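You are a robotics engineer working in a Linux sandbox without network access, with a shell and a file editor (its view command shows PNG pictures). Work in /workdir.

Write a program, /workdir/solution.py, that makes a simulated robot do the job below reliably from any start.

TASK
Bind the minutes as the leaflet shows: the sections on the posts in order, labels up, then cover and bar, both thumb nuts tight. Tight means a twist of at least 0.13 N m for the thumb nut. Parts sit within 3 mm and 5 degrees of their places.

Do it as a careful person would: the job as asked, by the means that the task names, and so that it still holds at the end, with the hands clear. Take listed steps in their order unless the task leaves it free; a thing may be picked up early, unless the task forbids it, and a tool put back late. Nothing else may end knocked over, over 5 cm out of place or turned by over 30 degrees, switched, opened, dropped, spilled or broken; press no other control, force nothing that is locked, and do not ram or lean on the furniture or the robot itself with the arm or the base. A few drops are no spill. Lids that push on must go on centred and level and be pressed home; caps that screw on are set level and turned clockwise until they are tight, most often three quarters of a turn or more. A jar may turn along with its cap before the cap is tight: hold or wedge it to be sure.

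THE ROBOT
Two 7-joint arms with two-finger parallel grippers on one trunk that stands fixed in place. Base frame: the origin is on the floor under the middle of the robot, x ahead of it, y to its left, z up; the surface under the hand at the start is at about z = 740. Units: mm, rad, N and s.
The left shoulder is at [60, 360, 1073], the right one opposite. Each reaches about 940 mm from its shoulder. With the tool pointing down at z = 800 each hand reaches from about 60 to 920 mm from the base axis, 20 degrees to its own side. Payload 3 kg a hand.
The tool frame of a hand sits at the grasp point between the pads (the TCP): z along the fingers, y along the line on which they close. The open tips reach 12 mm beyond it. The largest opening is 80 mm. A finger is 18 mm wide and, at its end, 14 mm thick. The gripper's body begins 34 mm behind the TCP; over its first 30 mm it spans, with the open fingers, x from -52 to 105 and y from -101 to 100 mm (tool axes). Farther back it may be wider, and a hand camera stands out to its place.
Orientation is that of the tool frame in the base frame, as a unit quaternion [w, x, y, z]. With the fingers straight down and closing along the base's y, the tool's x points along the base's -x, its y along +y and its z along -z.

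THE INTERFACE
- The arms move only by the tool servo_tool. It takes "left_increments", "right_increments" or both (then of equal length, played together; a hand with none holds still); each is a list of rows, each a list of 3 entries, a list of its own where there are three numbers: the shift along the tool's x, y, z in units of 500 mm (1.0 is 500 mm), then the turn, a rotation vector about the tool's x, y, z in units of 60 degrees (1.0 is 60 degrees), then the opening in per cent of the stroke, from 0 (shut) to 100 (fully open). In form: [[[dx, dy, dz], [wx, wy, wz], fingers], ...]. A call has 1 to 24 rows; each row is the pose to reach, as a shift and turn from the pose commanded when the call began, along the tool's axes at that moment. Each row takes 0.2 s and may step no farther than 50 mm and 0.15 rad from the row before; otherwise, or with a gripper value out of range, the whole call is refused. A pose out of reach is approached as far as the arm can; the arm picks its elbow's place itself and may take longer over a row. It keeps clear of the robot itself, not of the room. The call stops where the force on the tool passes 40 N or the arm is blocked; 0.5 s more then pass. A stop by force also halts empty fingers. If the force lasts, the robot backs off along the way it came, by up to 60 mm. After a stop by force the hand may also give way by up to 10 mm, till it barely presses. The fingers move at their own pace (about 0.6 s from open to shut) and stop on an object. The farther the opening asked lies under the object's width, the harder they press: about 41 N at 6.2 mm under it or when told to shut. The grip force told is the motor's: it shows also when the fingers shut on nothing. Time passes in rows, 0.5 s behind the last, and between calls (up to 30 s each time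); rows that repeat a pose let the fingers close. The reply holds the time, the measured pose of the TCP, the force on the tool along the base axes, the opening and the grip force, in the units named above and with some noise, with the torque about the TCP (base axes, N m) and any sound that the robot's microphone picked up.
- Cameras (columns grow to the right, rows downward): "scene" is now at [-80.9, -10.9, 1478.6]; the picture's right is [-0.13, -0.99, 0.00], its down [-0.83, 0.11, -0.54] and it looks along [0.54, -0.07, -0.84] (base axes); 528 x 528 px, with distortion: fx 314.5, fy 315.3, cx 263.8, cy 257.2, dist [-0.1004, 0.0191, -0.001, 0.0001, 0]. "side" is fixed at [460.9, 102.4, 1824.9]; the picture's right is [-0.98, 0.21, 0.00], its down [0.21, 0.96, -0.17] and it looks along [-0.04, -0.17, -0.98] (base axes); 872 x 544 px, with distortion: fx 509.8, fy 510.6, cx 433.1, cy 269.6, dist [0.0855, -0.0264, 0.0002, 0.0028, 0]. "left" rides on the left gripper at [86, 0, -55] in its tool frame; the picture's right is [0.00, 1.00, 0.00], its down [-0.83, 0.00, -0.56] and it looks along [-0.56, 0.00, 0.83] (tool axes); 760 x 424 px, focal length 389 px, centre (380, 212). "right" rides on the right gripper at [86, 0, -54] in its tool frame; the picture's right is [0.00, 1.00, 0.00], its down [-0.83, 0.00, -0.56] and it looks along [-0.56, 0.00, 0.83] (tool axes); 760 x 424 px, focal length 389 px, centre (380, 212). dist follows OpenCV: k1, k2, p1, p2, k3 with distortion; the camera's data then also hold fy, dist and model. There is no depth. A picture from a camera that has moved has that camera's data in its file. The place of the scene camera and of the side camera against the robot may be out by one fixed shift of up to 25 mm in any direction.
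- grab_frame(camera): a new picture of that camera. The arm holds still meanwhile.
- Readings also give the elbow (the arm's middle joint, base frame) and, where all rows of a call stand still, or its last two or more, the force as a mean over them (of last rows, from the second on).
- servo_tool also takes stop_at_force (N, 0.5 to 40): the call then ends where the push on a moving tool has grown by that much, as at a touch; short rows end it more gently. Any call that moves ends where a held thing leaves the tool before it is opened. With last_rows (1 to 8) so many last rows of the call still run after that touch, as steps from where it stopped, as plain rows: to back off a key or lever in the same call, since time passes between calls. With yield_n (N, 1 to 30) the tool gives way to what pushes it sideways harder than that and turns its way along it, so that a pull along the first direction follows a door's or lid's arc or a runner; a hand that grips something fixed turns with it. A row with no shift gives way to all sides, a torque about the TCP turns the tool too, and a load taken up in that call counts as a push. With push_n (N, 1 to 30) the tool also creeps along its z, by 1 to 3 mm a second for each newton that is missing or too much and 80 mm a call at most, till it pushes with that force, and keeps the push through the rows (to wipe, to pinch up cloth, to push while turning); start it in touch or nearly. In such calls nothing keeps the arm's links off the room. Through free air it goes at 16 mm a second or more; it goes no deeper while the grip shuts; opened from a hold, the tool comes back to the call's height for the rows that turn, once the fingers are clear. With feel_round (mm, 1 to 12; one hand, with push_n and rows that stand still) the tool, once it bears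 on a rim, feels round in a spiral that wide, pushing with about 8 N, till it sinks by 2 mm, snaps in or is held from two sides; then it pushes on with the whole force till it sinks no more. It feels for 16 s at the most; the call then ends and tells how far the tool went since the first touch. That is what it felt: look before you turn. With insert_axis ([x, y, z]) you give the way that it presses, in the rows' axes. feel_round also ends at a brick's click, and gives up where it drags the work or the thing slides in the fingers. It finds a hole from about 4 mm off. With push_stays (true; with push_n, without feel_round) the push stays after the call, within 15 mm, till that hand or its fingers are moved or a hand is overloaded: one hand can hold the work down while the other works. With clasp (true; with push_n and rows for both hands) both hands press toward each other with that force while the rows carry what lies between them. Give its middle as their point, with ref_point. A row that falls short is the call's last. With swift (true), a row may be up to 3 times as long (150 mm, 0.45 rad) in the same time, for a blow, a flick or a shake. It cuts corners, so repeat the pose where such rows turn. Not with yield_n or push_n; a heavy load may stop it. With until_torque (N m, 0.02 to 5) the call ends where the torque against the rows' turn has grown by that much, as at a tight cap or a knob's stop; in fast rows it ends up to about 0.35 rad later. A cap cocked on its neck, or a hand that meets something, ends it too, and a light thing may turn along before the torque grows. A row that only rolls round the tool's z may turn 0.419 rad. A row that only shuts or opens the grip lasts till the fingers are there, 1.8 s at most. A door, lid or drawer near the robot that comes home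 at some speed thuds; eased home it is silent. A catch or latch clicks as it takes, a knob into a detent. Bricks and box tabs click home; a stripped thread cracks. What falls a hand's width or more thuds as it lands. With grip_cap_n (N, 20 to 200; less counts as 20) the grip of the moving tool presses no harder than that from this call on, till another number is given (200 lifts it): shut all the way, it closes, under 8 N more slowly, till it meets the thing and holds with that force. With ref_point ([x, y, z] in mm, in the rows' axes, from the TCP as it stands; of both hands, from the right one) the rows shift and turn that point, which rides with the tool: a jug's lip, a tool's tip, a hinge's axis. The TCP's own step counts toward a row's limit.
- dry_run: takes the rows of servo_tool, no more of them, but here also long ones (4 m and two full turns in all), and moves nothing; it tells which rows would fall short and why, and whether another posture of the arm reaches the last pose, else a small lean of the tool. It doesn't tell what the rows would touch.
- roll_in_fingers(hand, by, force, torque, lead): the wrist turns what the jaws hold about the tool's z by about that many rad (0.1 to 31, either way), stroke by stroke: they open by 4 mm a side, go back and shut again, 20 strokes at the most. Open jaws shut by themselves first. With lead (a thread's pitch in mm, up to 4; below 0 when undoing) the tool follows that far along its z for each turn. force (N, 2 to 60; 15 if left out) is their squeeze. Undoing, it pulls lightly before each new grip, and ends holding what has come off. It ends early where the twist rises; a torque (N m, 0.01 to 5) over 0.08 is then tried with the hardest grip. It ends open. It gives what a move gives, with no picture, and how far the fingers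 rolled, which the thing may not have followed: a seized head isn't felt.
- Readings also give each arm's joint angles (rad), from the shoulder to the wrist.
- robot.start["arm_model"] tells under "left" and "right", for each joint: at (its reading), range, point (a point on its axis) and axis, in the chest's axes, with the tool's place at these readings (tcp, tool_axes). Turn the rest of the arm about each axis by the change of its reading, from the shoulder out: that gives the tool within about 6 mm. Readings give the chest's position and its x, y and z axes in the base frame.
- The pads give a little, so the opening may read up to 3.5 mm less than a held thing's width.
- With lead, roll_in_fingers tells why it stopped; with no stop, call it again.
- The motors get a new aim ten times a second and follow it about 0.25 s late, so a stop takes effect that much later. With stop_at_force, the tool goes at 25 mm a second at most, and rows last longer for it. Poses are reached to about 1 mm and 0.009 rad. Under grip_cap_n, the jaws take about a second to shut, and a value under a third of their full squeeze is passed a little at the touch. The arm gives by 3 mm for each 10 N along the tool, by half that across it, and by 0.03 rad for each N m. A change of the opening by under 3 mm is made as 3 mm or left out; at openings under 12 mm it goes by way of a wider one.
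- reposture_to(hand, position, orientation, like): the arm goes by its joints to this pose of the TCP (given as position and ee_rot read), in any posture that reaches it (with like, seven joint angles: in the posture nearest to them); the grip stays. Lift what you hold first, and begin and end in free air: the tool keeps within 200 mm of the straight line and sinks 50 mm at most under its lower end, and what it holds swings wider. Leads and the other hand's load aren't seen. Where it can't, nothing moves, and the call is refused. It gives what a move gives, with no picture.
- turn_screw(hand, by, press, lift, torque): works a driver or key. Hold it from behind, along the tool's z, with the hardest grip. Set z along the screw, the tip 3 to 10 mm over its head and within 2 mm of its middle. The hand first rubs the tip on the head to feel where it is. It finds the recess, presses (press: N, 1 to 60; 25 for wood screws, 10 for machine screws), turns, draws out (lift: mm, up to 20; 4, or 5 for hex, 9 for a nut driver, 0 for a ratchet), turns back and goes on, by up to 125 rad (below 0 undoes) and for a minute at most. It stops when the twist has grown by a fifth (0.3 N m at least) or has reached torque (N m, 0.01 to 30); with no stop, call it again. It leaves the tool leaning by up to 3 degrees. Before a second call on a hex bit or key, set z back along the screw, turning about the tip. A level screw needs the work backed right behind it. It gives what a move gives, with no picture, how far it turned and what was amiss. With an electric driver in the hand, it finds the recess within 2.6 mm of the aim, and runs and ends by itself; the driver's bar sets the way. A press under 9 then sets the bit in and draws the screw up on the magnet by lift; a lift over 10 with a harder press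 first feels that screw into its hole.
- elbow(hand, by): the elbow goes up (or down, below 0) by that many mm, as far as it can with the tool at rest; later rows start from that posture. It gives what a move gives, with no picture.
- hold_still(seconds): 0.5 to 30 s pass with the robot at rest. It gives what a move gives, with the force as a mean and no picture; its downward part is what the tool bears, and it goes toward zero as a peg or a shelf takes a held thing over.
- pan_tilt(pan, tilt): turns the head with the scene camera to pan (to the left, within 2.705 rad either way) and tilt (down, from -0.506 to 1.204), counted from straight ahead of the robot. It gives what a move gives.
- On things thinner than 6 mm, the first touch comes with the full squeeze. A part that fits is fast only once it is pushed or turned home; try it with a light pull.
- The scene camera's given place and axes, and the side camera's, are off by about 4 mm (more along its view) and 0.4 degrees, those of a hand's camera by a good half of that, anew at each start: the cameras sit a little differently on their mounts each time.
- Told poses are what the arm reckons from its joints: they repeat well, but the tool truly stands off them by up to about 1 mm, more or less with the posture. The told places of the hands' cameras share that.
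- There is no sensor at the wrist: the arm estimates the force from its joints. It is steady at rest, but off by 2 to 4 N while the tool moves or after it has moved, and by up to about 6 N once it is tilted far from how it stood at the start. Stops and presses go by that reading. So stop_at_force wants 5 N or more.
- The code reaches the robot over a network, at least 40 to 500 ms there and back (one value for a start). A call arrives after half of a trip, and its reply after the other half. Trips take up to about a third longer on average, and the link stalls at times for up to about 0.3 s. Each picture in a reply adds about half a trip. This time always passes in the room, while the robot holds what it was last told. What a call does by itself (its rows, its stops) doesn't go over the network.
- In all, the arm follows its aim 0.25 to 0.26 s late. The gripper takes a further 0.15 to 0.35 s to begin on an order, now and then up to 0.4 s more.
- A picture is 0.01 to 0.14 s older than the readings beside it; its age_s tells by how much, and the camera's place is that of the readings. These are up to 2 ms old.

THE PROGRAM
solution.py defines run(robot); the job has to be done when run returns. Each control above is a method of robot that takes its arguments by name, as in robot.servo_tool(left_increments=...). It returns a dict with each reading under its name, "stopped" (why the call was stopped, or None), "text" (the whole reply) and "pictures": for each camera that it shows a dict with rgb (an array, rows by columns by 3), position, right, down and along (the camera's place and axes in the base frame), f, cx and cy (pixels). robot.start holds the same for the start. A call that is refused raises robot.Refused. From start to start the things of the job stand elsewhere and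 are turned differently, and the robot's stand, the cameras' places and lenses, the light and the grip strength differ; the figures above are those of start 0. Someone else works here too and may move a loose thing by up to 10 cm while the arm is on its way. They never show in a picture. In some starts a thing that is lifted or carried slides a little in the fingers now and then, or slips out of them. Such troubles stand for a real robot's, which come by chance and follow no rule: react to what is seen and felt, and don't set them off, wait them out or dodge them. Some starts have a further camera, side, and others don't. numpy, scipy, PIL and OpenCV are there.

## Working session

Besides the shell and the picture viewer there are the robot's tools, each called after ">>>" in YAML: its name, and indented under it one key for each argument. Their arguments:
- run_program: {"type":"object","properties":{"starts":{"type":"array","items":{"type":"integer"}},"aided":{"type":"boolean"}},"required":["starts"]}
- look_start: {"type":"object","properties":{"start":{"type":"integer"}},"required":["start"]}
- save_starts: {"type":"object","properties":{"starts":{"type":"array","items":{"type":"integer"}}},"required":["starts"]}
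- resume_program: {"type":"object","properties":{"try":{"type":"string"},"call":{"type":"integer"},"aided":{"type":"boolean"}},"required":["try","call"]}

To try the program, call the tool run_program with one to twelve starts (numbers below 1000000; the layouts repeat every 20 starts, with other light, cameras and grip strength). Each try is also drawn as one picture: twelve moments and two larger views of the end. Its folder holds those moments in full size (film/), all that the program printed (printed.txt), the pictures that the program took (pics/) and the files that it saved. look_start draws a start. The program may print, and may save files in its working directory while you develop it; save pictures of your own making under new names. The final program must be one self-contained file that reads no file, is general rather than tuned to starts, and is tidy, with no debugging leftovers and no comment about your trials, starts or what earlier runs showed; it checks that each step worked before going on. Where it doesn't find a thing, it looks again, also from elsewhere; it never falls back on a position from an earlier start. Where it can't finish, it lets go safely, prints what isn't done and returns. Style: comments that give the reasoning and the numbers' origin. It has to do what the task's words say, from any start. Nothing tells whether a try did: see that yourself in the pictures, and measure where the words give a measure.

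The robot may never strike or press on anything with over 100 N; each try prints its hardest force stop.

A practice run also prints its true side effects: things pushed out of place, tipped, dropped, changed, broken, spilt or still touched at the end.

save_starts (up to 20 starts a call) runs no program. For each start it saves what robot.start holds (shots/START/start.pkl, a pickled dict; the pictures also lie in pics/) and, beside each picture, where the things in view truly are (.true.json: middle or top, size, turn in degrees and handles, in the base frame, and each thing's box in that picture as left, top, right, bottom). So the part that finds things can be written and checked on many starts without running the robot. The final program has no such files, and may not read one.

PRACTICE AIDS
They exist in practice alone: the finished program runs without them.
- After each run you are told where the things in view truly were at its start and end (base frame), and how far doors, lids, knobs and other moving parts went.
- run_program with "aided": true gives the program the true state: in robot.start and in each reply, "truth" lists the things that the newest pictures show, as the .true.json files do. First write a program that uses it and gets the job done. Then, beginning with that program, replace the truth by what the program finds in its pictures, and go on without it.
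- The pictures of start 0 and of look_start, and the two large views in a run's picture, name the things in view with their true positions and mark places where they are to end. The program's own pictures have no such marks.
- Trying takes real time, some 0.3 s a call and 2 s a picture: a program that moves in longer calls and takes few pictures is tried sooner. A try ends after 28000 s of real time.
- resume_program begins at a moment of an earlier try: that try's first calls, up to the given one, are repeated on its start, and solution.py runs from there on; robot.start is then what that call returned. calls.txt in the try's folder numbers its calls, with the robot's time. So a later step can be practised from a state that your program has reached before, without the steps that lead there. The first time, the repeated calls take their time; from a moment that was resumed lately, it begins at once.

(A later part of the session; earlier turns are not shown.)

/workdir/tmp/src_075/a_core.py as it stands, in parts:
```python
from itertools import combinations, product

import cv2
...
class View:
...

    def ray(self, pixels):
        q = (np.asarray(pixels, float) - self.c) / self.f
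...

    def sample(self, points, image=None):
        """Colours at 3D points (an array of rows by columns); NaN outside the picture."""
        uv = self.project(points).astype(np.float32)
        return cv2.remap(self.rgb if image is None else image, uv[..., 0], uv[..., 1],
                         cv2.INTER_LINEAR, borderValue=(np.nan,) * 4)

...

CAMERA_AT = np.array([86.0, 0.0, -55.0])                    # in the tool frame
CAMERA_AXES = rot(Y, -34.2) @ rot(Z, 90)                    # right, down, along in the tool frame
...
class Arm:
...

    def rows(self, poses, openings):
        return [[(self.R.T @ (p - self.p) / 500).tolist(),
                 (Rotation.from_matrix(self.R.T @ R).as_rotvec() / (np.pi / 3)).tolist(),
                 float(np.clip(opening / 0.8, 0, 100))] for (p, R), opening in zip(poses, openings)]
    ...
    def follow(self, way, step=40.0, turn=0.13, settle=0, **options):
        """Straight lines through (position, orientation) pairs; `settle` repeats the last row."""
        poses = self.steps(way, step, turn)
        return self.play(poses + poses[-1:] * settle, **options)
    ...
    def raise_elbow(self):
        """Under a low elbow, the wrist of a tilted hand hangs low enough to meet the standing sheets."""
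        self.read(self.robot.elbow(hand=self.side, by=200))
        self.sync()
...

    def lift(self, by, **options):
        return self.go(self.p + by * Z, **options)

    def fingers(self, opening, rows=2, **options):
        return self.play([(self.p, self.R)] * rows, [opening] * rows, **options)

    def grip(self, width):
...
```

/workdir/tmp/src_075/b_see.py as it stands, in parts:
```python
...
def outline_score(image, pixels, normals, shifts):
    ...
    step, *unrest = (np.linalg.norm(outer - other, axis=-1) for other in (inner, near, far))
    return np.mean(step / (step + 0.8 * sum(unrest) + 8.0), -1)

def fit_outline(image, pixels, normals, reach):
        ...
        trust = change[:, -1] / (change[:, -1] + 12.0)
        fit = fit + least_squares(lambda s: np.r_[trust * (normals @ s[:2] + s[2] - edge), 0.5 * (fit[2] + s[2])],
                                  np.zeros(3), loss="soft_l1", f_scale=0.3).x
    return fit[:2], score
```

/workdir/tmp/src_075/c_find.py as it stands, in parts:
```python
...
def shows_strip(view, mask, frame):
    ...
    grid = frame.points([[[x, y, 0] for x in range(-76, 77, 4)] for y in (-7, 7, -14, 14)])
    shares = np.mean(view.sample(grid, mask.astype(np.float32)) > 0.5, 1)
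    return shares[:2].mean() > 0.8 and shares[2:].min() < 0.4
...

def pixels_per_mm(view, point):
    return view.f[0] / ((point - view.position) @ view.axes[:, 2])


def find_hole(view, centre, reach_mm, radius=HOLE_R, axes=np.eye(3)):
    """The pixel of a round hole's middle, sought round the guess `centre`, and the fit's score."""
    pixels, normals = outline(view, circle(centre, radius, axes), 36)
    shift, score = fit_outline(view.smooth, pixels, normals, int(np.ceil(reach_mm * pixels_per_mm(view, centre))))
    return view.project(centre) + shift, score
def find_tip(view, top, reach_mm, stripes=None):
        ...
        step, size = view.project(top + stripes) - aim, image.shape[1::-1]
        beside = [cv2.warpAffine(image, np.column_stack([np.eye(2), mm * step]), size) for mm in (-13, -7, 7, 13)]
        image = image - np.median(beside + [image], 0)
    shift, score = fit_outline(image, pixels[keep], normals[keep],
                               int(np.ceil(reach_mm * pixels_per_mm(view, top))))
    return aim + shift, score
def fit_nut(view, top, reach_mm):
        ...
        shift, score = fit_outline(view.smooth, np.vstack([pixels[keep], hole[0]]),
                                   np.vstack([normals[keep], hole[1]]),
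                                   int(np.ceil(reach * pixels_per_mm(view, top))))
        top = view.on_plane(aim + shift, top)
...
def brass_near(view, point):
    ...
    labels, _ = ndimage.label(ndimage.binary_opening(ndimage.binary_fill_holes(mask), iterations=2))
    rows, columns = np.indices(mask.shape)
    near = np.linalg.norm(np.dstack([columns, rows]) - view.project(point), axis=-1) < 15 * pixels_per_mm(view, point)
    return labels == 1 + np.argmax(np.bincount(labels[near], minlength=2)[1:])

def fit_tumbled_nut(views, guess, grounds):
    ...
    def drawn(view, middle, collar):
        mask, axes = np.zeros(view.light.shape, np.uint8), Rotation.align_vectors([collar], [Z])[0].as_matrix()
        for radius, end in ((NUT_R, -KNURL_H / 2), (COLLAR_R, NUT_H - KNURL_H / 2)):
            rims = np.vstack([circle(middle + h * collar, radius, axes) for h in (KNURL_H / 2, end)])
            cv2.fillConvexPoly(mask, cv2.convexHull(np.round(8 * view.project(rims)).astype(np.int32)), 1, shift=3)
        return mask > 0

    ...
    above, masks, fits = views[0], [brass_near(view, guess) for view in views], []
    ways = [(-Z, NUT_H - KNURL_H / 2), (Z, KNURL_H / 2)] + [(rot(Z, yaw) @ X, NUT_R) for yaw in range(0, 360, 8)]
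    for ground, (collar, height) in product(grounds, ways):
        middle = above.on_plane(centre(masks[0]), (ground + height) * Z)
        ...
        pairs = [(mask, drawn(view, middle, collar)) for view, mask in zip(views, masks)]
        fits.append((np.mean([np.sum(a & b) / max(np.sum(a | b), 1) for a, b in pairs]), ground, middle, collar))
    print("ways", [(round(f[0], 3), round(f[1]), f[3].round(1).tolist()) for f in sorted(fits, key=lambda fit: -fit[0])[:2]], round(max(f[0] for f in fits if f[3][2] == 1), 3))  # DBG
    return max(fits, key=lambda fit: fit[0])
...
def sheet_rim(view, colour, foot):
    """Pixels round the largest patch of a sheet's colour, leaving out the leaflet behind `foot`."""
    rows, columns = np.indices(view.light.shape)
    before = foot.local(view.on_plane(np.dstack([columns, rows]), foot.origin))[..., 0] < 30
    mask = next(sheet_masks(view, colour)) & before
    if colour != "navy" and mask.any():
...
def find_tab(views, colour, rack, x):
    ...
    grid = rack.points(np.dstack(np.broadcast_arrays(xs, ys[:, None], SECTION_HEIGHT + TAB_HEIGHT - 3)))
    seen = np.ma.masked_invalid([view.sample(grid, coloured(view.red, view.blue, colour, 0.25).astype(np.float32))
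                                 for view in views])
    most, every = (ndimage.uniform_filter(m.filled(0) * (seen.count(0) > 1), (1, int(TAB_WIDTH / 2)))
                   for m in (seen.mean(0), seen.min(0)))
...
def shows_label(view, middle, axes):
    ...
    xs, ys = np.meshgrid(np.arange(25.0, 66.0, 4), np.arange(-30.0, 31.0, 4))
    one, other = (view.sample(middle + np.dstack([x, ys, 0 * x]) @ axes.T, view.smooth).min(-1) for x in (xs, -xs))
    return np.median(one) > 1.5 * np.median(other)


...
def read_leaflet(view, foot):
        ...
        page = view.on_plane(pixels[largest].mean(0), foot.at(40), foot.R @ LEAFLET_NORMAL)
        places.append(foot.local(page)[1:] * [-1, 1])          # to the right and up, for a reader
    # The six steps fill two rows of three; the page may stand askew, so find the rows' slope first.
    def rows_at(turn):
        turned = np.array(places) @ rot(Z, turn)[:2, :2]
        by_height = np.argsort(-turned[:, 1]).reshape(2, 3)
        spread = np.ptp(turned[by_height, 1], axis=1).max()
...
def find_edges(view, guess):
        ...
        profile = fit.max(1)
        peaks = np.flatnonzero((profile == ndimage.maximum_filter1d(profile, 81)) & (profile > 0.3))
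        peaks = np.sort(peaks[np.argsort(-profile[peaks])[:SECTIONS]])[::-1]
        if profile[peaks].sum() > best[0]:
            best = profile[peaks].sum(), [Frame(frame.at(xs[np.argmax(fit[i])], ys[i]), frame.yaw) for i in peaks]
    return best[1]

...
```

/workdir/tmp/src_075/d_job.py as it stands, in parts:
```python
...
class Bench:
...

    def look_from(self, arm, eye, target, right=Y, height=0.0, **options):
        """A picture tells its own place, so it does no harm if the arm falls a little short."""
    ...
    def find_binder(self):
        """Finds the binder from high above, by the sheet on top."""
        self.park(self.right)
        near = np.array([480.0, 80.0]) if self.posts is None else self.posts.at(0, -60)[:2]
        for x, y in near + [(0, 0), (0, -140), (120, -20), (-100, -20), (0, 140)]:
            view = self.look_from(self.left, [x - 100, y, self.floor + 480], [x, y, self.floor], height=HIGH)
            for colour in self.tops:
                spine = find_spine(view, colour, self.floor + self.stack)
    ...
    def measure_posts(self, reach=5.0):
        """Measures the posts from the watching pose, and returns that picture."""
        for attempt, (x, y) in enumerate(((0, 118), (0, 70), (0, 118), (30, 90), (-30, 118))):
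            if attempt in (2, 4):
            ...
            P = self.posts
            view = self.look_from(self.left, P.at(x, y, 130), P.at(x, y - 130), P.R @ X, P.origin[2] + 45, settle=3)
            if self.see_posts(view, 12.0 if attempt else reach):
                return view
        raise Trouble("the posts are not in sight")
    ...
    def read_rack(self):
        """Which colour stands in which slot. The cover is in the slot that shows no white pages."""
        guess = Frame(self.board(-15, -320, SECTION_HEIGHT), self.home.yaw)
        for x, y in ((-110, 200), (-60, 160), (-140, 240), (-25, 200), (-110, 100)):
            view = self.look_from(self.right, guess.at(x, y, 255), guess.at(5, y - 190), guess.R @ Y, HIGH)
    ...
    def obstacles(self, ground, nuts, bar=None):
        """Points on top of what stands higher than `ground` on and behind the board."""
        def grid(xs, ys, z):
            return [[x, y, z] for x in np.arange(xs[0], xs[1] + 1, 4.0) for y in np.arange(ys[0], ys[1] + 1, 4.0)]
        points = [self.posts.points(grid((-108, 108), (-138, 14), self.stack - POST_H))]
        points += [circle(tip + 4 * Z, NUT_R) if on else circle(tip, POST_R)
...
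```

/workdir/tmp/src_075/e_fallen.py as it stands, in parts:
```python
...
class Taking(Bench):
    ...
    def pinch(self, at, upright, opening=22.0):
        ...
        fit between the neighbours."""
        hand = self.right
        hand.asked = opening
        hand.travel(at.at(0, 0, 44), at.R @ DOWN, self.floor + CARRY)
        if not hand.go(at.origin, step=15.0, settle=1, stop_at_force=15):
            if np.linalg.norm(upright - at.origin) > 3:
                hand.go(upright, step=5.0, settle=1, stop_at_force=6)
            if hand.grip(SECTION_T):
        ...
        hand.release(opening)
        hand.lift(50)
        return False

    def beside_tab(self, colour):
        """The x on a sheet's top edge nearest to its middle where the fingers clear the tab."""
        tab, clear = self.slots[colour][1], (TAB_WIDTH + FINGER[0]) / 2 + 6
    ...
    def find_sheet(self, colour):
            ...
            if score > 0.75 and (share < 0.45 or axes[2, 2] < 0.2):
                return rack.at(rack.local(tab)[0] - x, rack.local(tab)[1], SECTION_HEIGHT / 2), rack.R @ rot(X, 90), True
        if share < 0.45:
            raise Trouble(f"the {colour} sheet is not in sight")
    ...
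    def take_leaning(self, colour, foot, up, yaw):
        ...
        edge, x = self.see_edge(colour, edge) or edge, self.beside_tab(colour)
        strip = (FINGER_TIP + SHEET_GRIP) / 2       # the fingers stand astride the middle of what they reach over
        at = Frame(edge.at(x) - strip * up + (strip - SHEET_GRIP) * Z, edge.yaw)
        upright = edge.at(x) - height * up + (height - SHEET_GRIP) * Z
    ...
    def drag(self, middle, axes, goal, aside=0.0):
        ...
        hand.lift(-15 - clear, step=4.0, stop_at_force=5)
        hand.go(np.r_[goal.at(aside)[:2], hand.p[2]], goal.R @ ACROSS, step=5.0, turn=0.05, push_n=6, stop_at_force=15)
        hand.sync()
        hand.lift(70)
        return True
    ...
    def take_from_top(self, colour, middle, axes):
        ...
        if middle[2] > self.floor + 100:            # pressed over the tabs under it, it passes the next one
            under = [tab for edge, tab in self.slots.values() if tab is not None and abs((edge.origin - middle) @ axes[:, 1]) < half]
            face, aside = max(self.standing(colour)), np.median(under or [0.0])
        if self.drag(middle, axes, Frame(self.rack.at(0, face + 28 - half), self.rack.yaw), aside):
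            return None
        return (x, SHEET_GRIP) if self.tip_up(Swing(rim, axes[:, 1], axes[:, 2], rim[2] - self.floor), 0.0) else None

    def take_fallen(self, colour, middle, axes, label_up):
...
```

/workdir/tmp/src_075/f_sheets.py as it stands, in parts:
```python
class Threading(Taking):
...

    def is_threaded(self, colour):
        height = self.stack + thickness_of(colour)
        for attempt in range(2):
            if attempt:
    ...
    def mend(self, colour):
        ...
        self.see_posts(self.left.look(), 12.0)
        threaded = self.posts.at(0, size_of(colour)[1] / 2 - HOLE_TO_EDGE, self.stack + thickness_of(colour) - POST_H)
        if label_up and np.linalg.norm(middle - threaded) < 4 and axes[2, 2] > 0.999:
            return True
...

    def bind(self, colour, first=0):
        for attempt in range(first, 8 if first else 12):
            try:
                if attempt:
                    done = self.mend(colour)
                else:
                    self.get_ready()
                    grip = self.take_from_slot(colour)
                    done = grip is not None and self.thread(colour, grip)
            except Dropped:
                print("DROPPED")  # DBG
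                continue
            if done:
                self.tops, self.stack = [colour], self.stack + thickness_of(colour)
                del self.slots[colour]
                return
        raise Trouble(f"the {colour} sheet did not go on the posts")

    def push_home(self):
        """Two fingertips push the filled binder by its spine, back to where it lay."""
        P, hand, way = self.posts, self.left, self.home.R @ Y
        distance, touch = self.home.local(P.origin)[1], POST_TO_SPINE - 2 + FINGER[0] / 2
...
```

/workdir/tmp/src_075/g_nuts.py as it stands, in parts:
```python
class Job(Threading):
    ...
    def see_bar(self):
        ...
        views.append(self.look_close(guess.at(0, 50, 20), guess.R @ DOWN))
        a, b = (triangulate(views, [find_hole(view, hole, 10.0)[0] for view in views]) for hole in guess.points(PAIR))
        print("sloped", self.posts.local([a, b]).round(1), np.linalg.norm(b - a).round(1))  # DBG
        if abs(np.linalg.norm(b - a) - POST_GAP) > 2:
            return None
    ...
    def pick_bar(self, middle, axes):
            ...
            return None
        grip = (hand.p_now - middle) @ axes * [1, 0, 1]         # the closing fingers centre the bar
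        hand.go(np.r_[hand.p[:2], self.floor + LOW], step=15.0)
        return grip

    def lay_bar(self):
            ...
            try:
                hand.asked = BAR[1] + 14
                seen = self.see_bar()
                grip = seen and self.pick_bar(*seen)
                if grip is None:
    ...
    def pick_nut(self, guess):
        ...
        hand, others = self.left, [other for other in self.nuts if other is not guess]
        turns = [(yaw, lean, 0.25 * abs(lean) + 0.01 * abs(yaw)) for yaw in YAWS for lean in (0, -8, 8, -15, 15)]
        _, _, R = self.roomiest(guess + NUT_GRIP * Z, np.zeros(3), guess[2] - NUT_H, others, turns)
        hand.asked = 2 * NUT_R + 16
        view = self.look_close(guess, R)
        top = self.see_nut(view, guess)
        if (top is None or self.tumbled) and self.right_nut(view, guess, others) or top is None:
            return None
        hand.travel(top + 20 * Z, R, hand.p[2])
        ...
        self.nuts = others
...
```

```bash
cd /workdir && cat > tools/edit.py <<'E'
def edit(path, *pairs):
    s = open(path).read()
    for a, b in pairs:
        assert s.count(a) == 1, (path, s.count(a), a)
        s = s.replace(a, b)
    open(path, 'w').write(s)
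E
python - <<'E'
import sys; sys.path.insert(0,'/workdir/tools')
from edit import edit
edit('/workdir/src/a_core.py',
("from itertools import combinations, product\n",
'''"""Binds the minutes: six sections in the leaflet's order, the cover, the bar and two thumb nuts.

The holes are only 0.6 mm wider than the posts, so every fit is guided by the left hand's camera,
which is first calibrated on the posts' tips. The right hand takes each sheet from the rack by its
top edge, hooks it on the tips at a slant and lets it down. The left hand lays the bar and screws
on the nuts. Each step is checked, and what slips out of a hand is sought and taken anew.

Lengths are in mm and angles in degrees, unless a comment says otherwise. Scores run from 0 to 1;
their limits lie between what the sought thing gives in a picture and what its background gives.
"""
from contextlib import suppress
from itertools import combinations, product
'''),
("""    def ray(self, pixels):""",
 """    def pixels_for(self, mm, point):
        \"\"\"How many whole pixels cover this length at the point's distance.\"\"\"
        return int(np.ceil(mm * self.f[0] / ((point - self.position) @ self.axes[:, 2])))

    def pixels(self):
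        \"\"\"Each pixel's column and row.\"\"\"
        return np.dstack(np.indices(self.light.shape)[::-1])

    def ray(self, pixels):"""),
("""        return cv2.remap(self.rgb if image is None else image, uv[..., 0], uv[..., 1],
                         cv2.INTER_LINEAR, borderValue=(np.nan,) * 4)""",
 """        image = self.rgb if image is None else np.asarray(image, np.float32)
        return cv2.remap(image, uv[..., 0], uv[..., 1], cv2.INTER_LINEAR, borderValue=(np.nan,) * 4)"""),
("""    def sample(self, points, image=None):
        \"\"\"Colours at 3D points""", """    def sample(self, points, image=None):
        \"\"\"Values at 3D points"""),
("CAMERA_AT = np.array([86.0, 0.0, -55.0])                    # in the tool frame",
 "CAMERA_AT = np.array([86.0, 0.0, -55.0])                    # in the tool frame, from the robot's data"),
("""    def rows(self, poses, openings):
""", """    def rows(self, poses, openings):
        \"\"\"In the robot's units: 500 mm, 60 degrees and per cent of the 80 mm stroke.\"\"\"
"""),
("""        \"\"\"Straight lines through (position, orientation) pairs; `settle` repeats the last row.\"\"\"
""", """        \"\"\"Straight lines through (position, orientation) pairs, in rows under the robot's limits
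        of 50 mm and 0.15 rad. `settle` repeats the last row, as the arm follows 0.25 s late.\"\"\"
"""),
("""        self.read(self.robot.elbow(hand=self.side, by=200))""","""        self.read(self.robot.elbow(hand=self.side, by=200))"""),
("""    def lift(self, by, **options):
        return self.go(self.p + by * Z, **options)
""", """    def lift(self, by, **options):
        return self.go(self.p + by * Z, **options)

    def lift_to(self, z, **options):
        return self.go(np.r_[self.p[:2], z], **options)
"""),
)
edit('/workdir/src/b_see.py',
("""        fit = fit + least_squares(lambda s: np.r_[trust * (normals @ s[:2] + s[2] - edge), 0.5 * (fit[2] + s[2])],
                                  np.zeros(3), loss="soft_l1", f_scale=0.3).x
""", """
        def miss(s):
            return np.r_[trust * (normals @ s[:2] + s[2] - edge), 0.5 * (fit[2] + s[2])]
        fit = fit + least_squares(miss, np.zeros(3), loss="soft_l1", f_scale=0.3).x
"""),
("""    return np.mean(step / (step + 0.8 * sum(unrest) + 8.0), -1)""",
 """    return np.mean(step / (step + 0.8 * sum(unrest) + 8.0), -1)     # 8 grey levels for the grain"""),
)
edit('/workdir/src/c_find.py',
("""def pixels_per_mm(view, point):
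    return view.f[0] / ((point - view.position) @ view.axes[:, 2])


""", ""),
("int(np.ceil(reach_mm * pixels_per_mm(view, centre))))", "view.pixels_for(reach_mm, centre))"),
("""        beside = [cv2.warpAffine(image, np.column_stack([np.eye(2), mm * step]), size) for mm in (-13, -7, 7, 13)]
""", """        beside = [cv2.warpAffine(image, np.column_stack([np.eye(2), mm * step]), size)
                  for mm in (-13, -7, 7, 13)]
"""),
("""normals[keep],
                               int(np.ceil(reach_mm * pixels_per_mm(view, top))))""", "normals[keep], view.pixels_for(reach_mm, top))"),
("""hole[1]]),
                                   int(np.ceil(reach * pixels_per_mm(view, top))))""", "hole[1]]), view.pixels_for(reach, top))"),
("""    rows, columns = np.indices(mask.shape)
    near = np.linalg.norm(np.dstack([columns, rows]) - view.project(point), axis=-1) < 15 * pixels_per_mm(view, point)
""", """    near = np.linalg.norm(view.pixels() - view.project(point), axis=-1) < view.pixels_for(15, point)
"""),
("""        mask, axes = np.zeros(view.light.shape, np.uint8), Rotation.align_vectors([collar], [Z])[0].as_matrix()
""", """        mask = np.zeros(view.light.shape, np.uint8)
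        axes = Rotation.align_vectors([collar], [Z])[0].as_matrix()
"""),
("""            cv2.fillConvexPoly(mask, cv2.convexHull(np.round(8 * view.project(rims)).astype(np.int32)), 1, shift=3)
""", """            eighths = np.round(8 * view.project(rims)).astype(np.int32)
            cv2.fillConvexPoly(mask, cv2.convexHull(eighths), 1, shift=3)
"""),
("""    ways = [(-Z, NUT_H - KNURL_H / 2), (Z, KNURL_H / 2)] + [(rot(Z, yaw) @ X, NUT_R) for yaw in range(0, 360, 8)]
""", """    ways = [(-Z, NUT_H - KNURL_H / 2), (Z, KNURL_H / 2)]                # upright, upside down
    ways += [(rot(Z, yaw) @ X, NUT_R) for yaw in range(0, 360, 8)]      # on its side
"""),
("""        fits.append((np.mean([np.sum(a & b) / max(np.sum(a | b), 1) for a, b in pairs]), ground, middle, collar))
""", """        overlap = np.mean([np.sum(a & b) / max(np.sum(a | b), 1) for a, b in pairs])
        fits.append((overlap, ground, middle, collar))
"""),
("""    rows, columns = np.indices(view.light.shape)
    before = foot.local(view.on_plane(np.dstack([columns, rows]), foot.origin))[..., 0] < 30
""", """    before = foot.local(view.on_plane(view.pixels(), foot.origin))[..., 0] < 30
"""),
("""    seen = np.ma.masked_invalid([view.sample(grid, coloured(view.red, view.blue, colour, 0.25).astype(np.float32))
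                                 for view in views])
""", """    seen = np.ma.masked_invalid([v.sample(grid, coloured(v.red, v.blue, colour, 0.25)) for v in views])
"""),
("view.sample(grid, mask.astype(np.float32))", "view.sample(grid, mask)"),
("""    one, other = (view.sample(middle + np.dstack([x, ys, 0 * x]) @ axes.T, view.smooth).min(-1) for x in (xs, -xs))
""", """    one, other = (view.sample(middle + np.dstack([x, ys, 0 * x]) @ axes.T, view.smooth).min(-1)
                  for x in (xs, -xs))
"""),
("""    rows, columns = np.indices(view.light.shape)
    pixels = np.dstack([columns, rows])
    behind""", """    pixels = view.pixels()
    behind"""),
("""        places.append(foot.local(page)[1:] * [-1, 1])          # to the right and up, for a reader
    # The six steps fill two rows of three; the page may stand askew, so find the rows' slope first.
    def rows_at(turn):
""", """        places.append(foot.local(page)[1:] * [-1, 1])          # to the right and up, for a reader

    def rows_at(turn):
        \"\"\"The six steps fill two rows of three; the page may stand askew, so their slope is sought.\"\"\"
"""),
("""            best = profile[peaks].sum(), [Frame(frame.at(xs[np.argmax(fit[i])], ys[i]), frame.yaw) for i in peaks]
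""", """            edges = [Frame(frame.at(xs[np.argmax(fit[i])], ys[i]), frame.yaw) for i in peaks]
            best = profile[peaks].sum(), edges
"""),
("""        peaks = np.flatnonzero((profile == ndimage.maximum_filter1d(profile, 81)) & (profile > 0.3))
""", """        highest = ndimage.maximum_filter1d(profile, 81)         # within half a slot's pitch
        peaks = np.flatnonzero((profile == highest) & (profile > 0.3))
"""),
)
edit('/workdir/src/d_job.py',
("""        \"\"\"Finds the binder from high above, by the sheet on top.\"\"\"
""", """        \"\"\"Finds the binder from high above, by the sheet on top. The first search begins in the
        middle of the table's part that both arms reach.\"\"\"
"""),
("""            view = self.look_from(self.left, [x - 100, y, self.floor + 480], [x, y, self.floor], height=HIGH)
""", """            view = self.look_from(self.left, [x - 100, y, self.floor + 480], [x, y, self.floor], Y, HIGH)
"""),
("""    def look_from(self, arm, eye, target, right=Y, height=0.0, **options):""", """    def look_from(self, arm, eye, target, right, height, **options):"""),
("""            view = self.look_from(self.left, P.at(x, y, 130), P.at(x, y - 130), P.R @ X, P.origin[2] + 45, settle=3)
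""", """            view = self.look_from(self.left, P.at(x, y, 130), P.at(x, y - 130), P.R @ X, P.origin[2] + 45,
                                  settle=3)
"""),
("""        \"\"\"Measures the posts from the watching pose, and returns that picture.\"\"\"
""", """        \"\"\"Measures the posts, and returns that picture. If they are not found, it looks from
        elsewhere and more widely, and seeks the whole binder anew.\"\"\"
"""),
("""        \"\"\"Which colour stands in which slot. The cover is in the slot that shows no white pages.\"\"\"
""", """        \"\"\"Which colour stands in which slot. The cover is in the slot that shows no white pages.
        The rack is part of the board; its middle is about 320 mm to the right of the posts.\"\"\"
"""),
("""            return [[x, y, z] for x in np.arange(xs[0], xs[1] + 1, 4.0) for y in np.arange(ys[0], ys[1] + 1, 4.0)]
""", """            return list(product(*(np.arange(low, high + 1, 4.0) for low, high in (xs, ys)), [z]))
"""),
("""        \"\"\"Points on top of what stands higher than `ground` on and behind the board.\"\"\"
""", """        \"\"\"Points on top of what stands higher than `ground`: the binder, its posts, the nuts, the
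        bar's two rests, the bar and the leaning leaflet.\"\"\"
"""),
)
edit('/workdir/src/e_fallen.py',
("""                return rack.at(rack.local(tab)[0] - x, rack.local(tab)[1], SECTION_HEIGHT / 2), rack.R @ rot(X, 90), True
""", """                along, across, _ = rack.local(tab)
                return rack.at(along - x, across, SECTION_HEIGHT / 2), rack.R @ rot(X, 90), True
"""),
("""        strip = (FINGER_TIP + SHEET_GRIP) / 2       # the fingers stand astride the middle of what they reach over
""", """        strip = (FINGER_TIP + SHEET_GRIP) / 2       # the fingers straddle the middle of what they reach over
"""),
("""        hand.go(np.r_[goal.at(aside)[:2], hand.p[2]], goal.R @ ACROSS, step=5.0, turn=0.05, push_n=6, stop_at_force=15)
""", """        hand.go(np.r_[goal.at(aside)[:2], hand.p[2]], goal.R @ ACROSS, step=5.0, turn=0.05,
                push_n=6, stop_at_force=15)
"""),
("""            under = [tab for edge, tab in self.slots.values() if tab is not None and abs((edge.origin - middle) @ axes[:, 1]) < half]
""", """            under = [tab for edge, tab in self.slots.values()
                     if tab is not None and abs((edge.origin - middle) @ axes[:, 1]) < half]
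"""),
("""        return (x, SHEET_GRIP) if self.tip_up(Swing(rim, axes[:, 1], axes[:, 2], rim[2] - self.floor), 0.0) else None
""", """        swing = Swing(rim, axes[:, 1], axes[:, 2], rim[2] - self.floor)
        return (x, SHEET_GRIP) if self.tip_up(swing, 0.0) else None
"""),
)
edit('/workdir/src/f_sheets.py',
("""        hand = self.right
        far = max(self.standing(colour), default=-np.inf) - self.rack.local(hand.p)[1]
        hand.go(np.r_[hand.p[:2], self.floor + (CARRY if far > 0 else CARRY_LOW) + SHEET_GRIP - grip[1]], step=25.0)
        past = [(hand.p + self.rack.R @ [0, far + 30, 0], hand.R)] if far > 0 else []
        hand.follow(past + [(self.posts.at(grip[0], -150, CARRY_LOW - POST_H + SHEET_GRIP - grip[1]), self.posts.R @ DOWN)])
""", """        P, hand, extra = self.posts, self.right, SHEET_GRIP - grip[1]       # held by its tab, it hangs lower
        far = max(self.standing(colour), default=-np.inf) - self.rack.local(hand.p)[1]
        hand.lift_to(self.floor + (CARRY if far > 0 else CARRY_LOW) + extra, step=25.0)
        past = [(hand.p + self.rack.R @ [0, far + 30, 0], hand.R)] if far > 0 else []
        hand.follow(past + [(P.at(grip[0], -150, CARRY_LOW - POST_H + extra), P.R @ DOWN)])
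"""),
("""        threaded = self.posts.at(0, size_of(colour)[1] / 2 - HOLE_TO_EDGE, self.stack + thickness_of(colour) - POST_H)
""", """        top = self.stack + thickness_of(colour) - POST_H
        threaded = self.posts.at(0, size_of(colour)[1] / 2 - HOLE_TO_EDGE, top)
"""),
("""    def bind(self, colour, first=0):
        for attempt in range(first, 8 if first else 12):
            try:
                if attempt:
                    done = self.mend(colour)
                else:
                    self.get_ready()
                    grip = self.take_from_slot(colour)
                    done = grip is not None and self.thread(colour, grip)
            except Dropped:
                print("DROPPED")  # DBG
                continue
            if done:
                self.tops, self.stack = [colour], self.stack + thickness_of(colour)
                del self.slots[colour]
                return
        raise Trouble(f"the {colour} sheet did not go on the posts")
""", """    def fetch(self, colour):
        \"\"\"Takes a sheet from its slot. Returns whether it is on the posts.\"\"\"
        self.get_ready()
        grip = self.take_from_slot(colour)
        return grip is not None and self.thread(colour, grip)

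    def bind(self, colour):
        \"\"\"A fallen sheet may take three or four steps to get back in hand, and may slip again.\"\"\"
        for attempt in [self.fetch] + 11 * [self.mend]:
            with suppress(Dropped):
                if attempt(colour):
                    self.tops, self.stack = [colour], self.stack + thickness_of(colour)
                    del self.slots[colour]
                    return
        raise Trouble(f"the {colour} sheet did not go on the posts")
"""),
("""    def is_threaded(self, colour):
""", """    def is_threaded(self, colour):
        \"\"\"Whether the sheet lies flat on the stack, if need be after a light press.\"\"\"
"""),
("""        \"\"\"Two fingertips push the filled binder by its spine, back to where it lay.\"\"\"
""", """        \"\"\"Two fingertips push the filled binder by its spine, back to where it lay.\"\"\"
"""),
)
edit('/workdir/src/g_nuts.py',
("""        a, b = (triangulate(views, [find_hole(view, hole, 10.0)[0] for view in views]) for hole in guess.points(PAIR))
""", """        a, b = (triangulate(views, [find_hole(view, hole, 10.0)[0] for view in views])
                for hole in guess.points(PAIR))
"""),
("""        grip = (hand.p_now - middle) @ axes * [1, 0, 1]         # the closing fingers centre the bar
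        hand.go(np.r_[hand.p[:2], self.floor + LOW], step=15.0)
""", """        grip = (hand.p_now - middle) @ axes * [1, 0, 1]         # the closing fingers centre the bar
        hand.lift_to(self.floor + LOW, step=15.0)
"""),
("""            try:
                hand.asked = BAR[1] + 14
""", """            with suppress(Dropped):                     # a bar that slips out may fall on to the posts
                hand.asked = BAR[1] + 14
"""),
("""                hand.lift(50)
            except Dropped:
                print("DROPPED")  # DBG
                pass                                    # it may have fallen on to the posts
""", """                hand.lift(50)
"""),
("""        turns = [(yaw, lean, 0.25 * abs(lean) + 0.01 * abs(yaw)) for yaw in YAWS for lean in (0, -8, 8, -15, 15)]
""", """        turns = [(yaw, lean, 0.25 * abs(lean) + 0.01 * abs(yaw))
                 for yaw, lean in product(YAWS, (0, -8, 8, -15, 15))]
"""),
("""        if (top is None or self.tumbled) and self.right_nut(view, guess, others) or top is None:
            return None
""", """        turned = (top is None or self.tumbled) and self.right_nut(view, guess, others)
        if turned or top is None:
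            return None
"""),
("""        self.nuts = others
        hand.go(np.r_[hand.p[:2], self.floor + LOW], step=15.0)
""", """        self.nuts = others
        hand.lift_to(self.floor + LOW, step=15.0)
"""),
("""            try:
                if hand.holding:
                    hand.go(np.r_[hand.p[:2], self.floor + FINGER_TIP], step=10.0, stop_at_force=6)
            except Dropped:
                pass
""", """            if hand.holding:
                with suppress(Dropped):
                    hand.lift_to(self.floor + FINGER_TIP, step=10.0, stop_at_force=6)
"""),
)
open('/workdir/src/z_run.py','w').write('''

def run(robot):
    job = Job(robot)
    undone = ["the sections", "the cover", "the bar", "the first thumb nut", "the second thumb nut"]
    try:
        for step in job.steps():
            undone.remove(step)
        print("The minutes are bound and both thumb nuts are tight.")
    except Exception as why:        # whatever stops the job, the hands have to let go and clear
        print(f"Stopped: {why}. Not done: {', '.join(undone)}.")
    try:
        job.clear_hands()
    except (Trouble, robot.Refused) as why:
        print(f"The hands may not be clear: {why}.")
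''')
E
./mk.sh && echo BUILT && awk 'length>112 {print FILENAME": "FNR": "length": "$0}' solution.py; grep -n "look_from(" solution.py | wc -l; grep -n "pixels_per_mm" -r src tools | head; cat tools/x9.py tools/x10.py
```

```text
BUILT
10
def run(robot):
    robot = Logged(robot); job = Job(robot)
    rng = np.random.default_rng(int(np.sum(robot.start['pictures']['left']['rgb'].astype(np.int64))) % 2**31)
    hand = job.right; play = hand.play; st = dict(y=None); lines = []
    def play2(poses, openings=None, **o):
        if st['y'] is not None and hand.holding:
            for n, (p, R) in enumerate(poses):
                tilt = np.degrees(angle_between(R, job.rack.R @ DOWN))
                if job.rack.local(p)[1] + tilt > st['y']:
                    lines.append(f"\n{st['c']} y{job.rack.local(p)[1]:.0f} t{tilt:.0f}"); st['y'] = None
                    m = min(len(poses), n + 4); hand.holding = False
                    play(poses[:m], [0.] * n + [20.] * (m - n))
                    save(job, 'drop_' + st['c']); lines.append(f'@{robot.n}')
                    raise Dropped
        return play(poses, openings, **o)
    hand.play = play2
    fs = job.find_sheet
    def find_sheet(colour):
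        m, A, up = fs(colour); l = job.rack.local(m)
        lines.append(f"{'U' if up else 'D'}({l[1]:.0f},{l[2]:.0f},{np.degrees(np.arctan2(-A[1, 2], A[2, 2])):.0f})")
        return m, A, up
    job.find_sheet = find_sheet
    try:
        for i, colour in enumerate(job.prepare() + ['navy']):
            y0 = job.rack.local(job.slots[colour][0].origin)[1]
            st['c'] = job.colour = colour; st['y'] = rng.uniform(y0 + 5, 10 if y0 < -20 and rng.uniform() < .5 else 215) - 20 * (i != 2)
            st['y'] = max(st['y'], y0 + 4)
            job.bind(colour); lines.append('ok')
    except Exception as e:
        lines.append(f'FAILED {robot.n} ' + traceback.format_exc()[-150:])
    save(job, 'end')
    finish(robot, 1); builtins.print(' '.join(lines), ''.join(_out).count('HOOK FAILED'), 'hook fails')
def brief():
    keep = ('sheet', 'label', 'off', 'touch', 'tipped', 'HOOK', 'DROP', 'BOUND', 'FAIL', 'edge', 'Trouble', '  File', 'fell', 'NO ')
    L = ''.join(_out).split('\n')
    return '\n'.join(l.replace('stopped in row', '').replace('(right hand)', '') for l in L if l.startswith(keep) or 'Error' in l or 'Trouble' in l)
def run(robot):
    robot = Logged(robot); job = restore_any(robot)
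    c = getattr(job, 'colour', None) or [c for c in ('orange', 'purple', 'blue', 'green', 'yellow', 'red', 'navy') if c in job.slots][0]
    try:
        job.right.holding = False
        job.bind(c, 1); print('BOUND', c, robot.n)
    except Exception as e:
        print('FAILED at call', robot.n, traceback.format_exc()[-400:])
    finish(robot, 1); builtins.print(brief()[-1200:])
```

```bash
cd /workdir && sed -i 's/job.bind(c, 1)/job.fetch = job.mend; job.bind(c)/' tools/x10.py && cat > tools/x6.py <<'E'
def run(robot):
    robot = Logged(robot); job = Job(robot); mend = job.mend; notes = []
    def mend2(colour):
        if not any(colour in n for n in notes[-1:]): save(job, f'drop_{robot.n + 1}')
        notes.append(f'{colour}@{robot.n}'); return mend(colour)
    job.mend = mend2
    try:
        for s in job.steps(): print('STEP', s, robot.n)
        end = 'DONE'
    except Exception as e:
        end = f'FAILED at call {robot.n} ' + traceback.format_exc()[-300:]
    print(end)
    try: save(job, 'end')
    except Exception as e: builtins.print(e)
    try: job.clear_hands()
    except Exception as e: print('clear', repr(e))
    robot.dump(); text = ''.join(_out)
    open('out.txt', 'w').write(text); builtins.print(end, notes, 'slips', text.count('left the tool'), 'hookfails', text.count('HOOK FAILED'))
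E
./mk.sh x6 && echo BUILT
```

```text
BUILT
```

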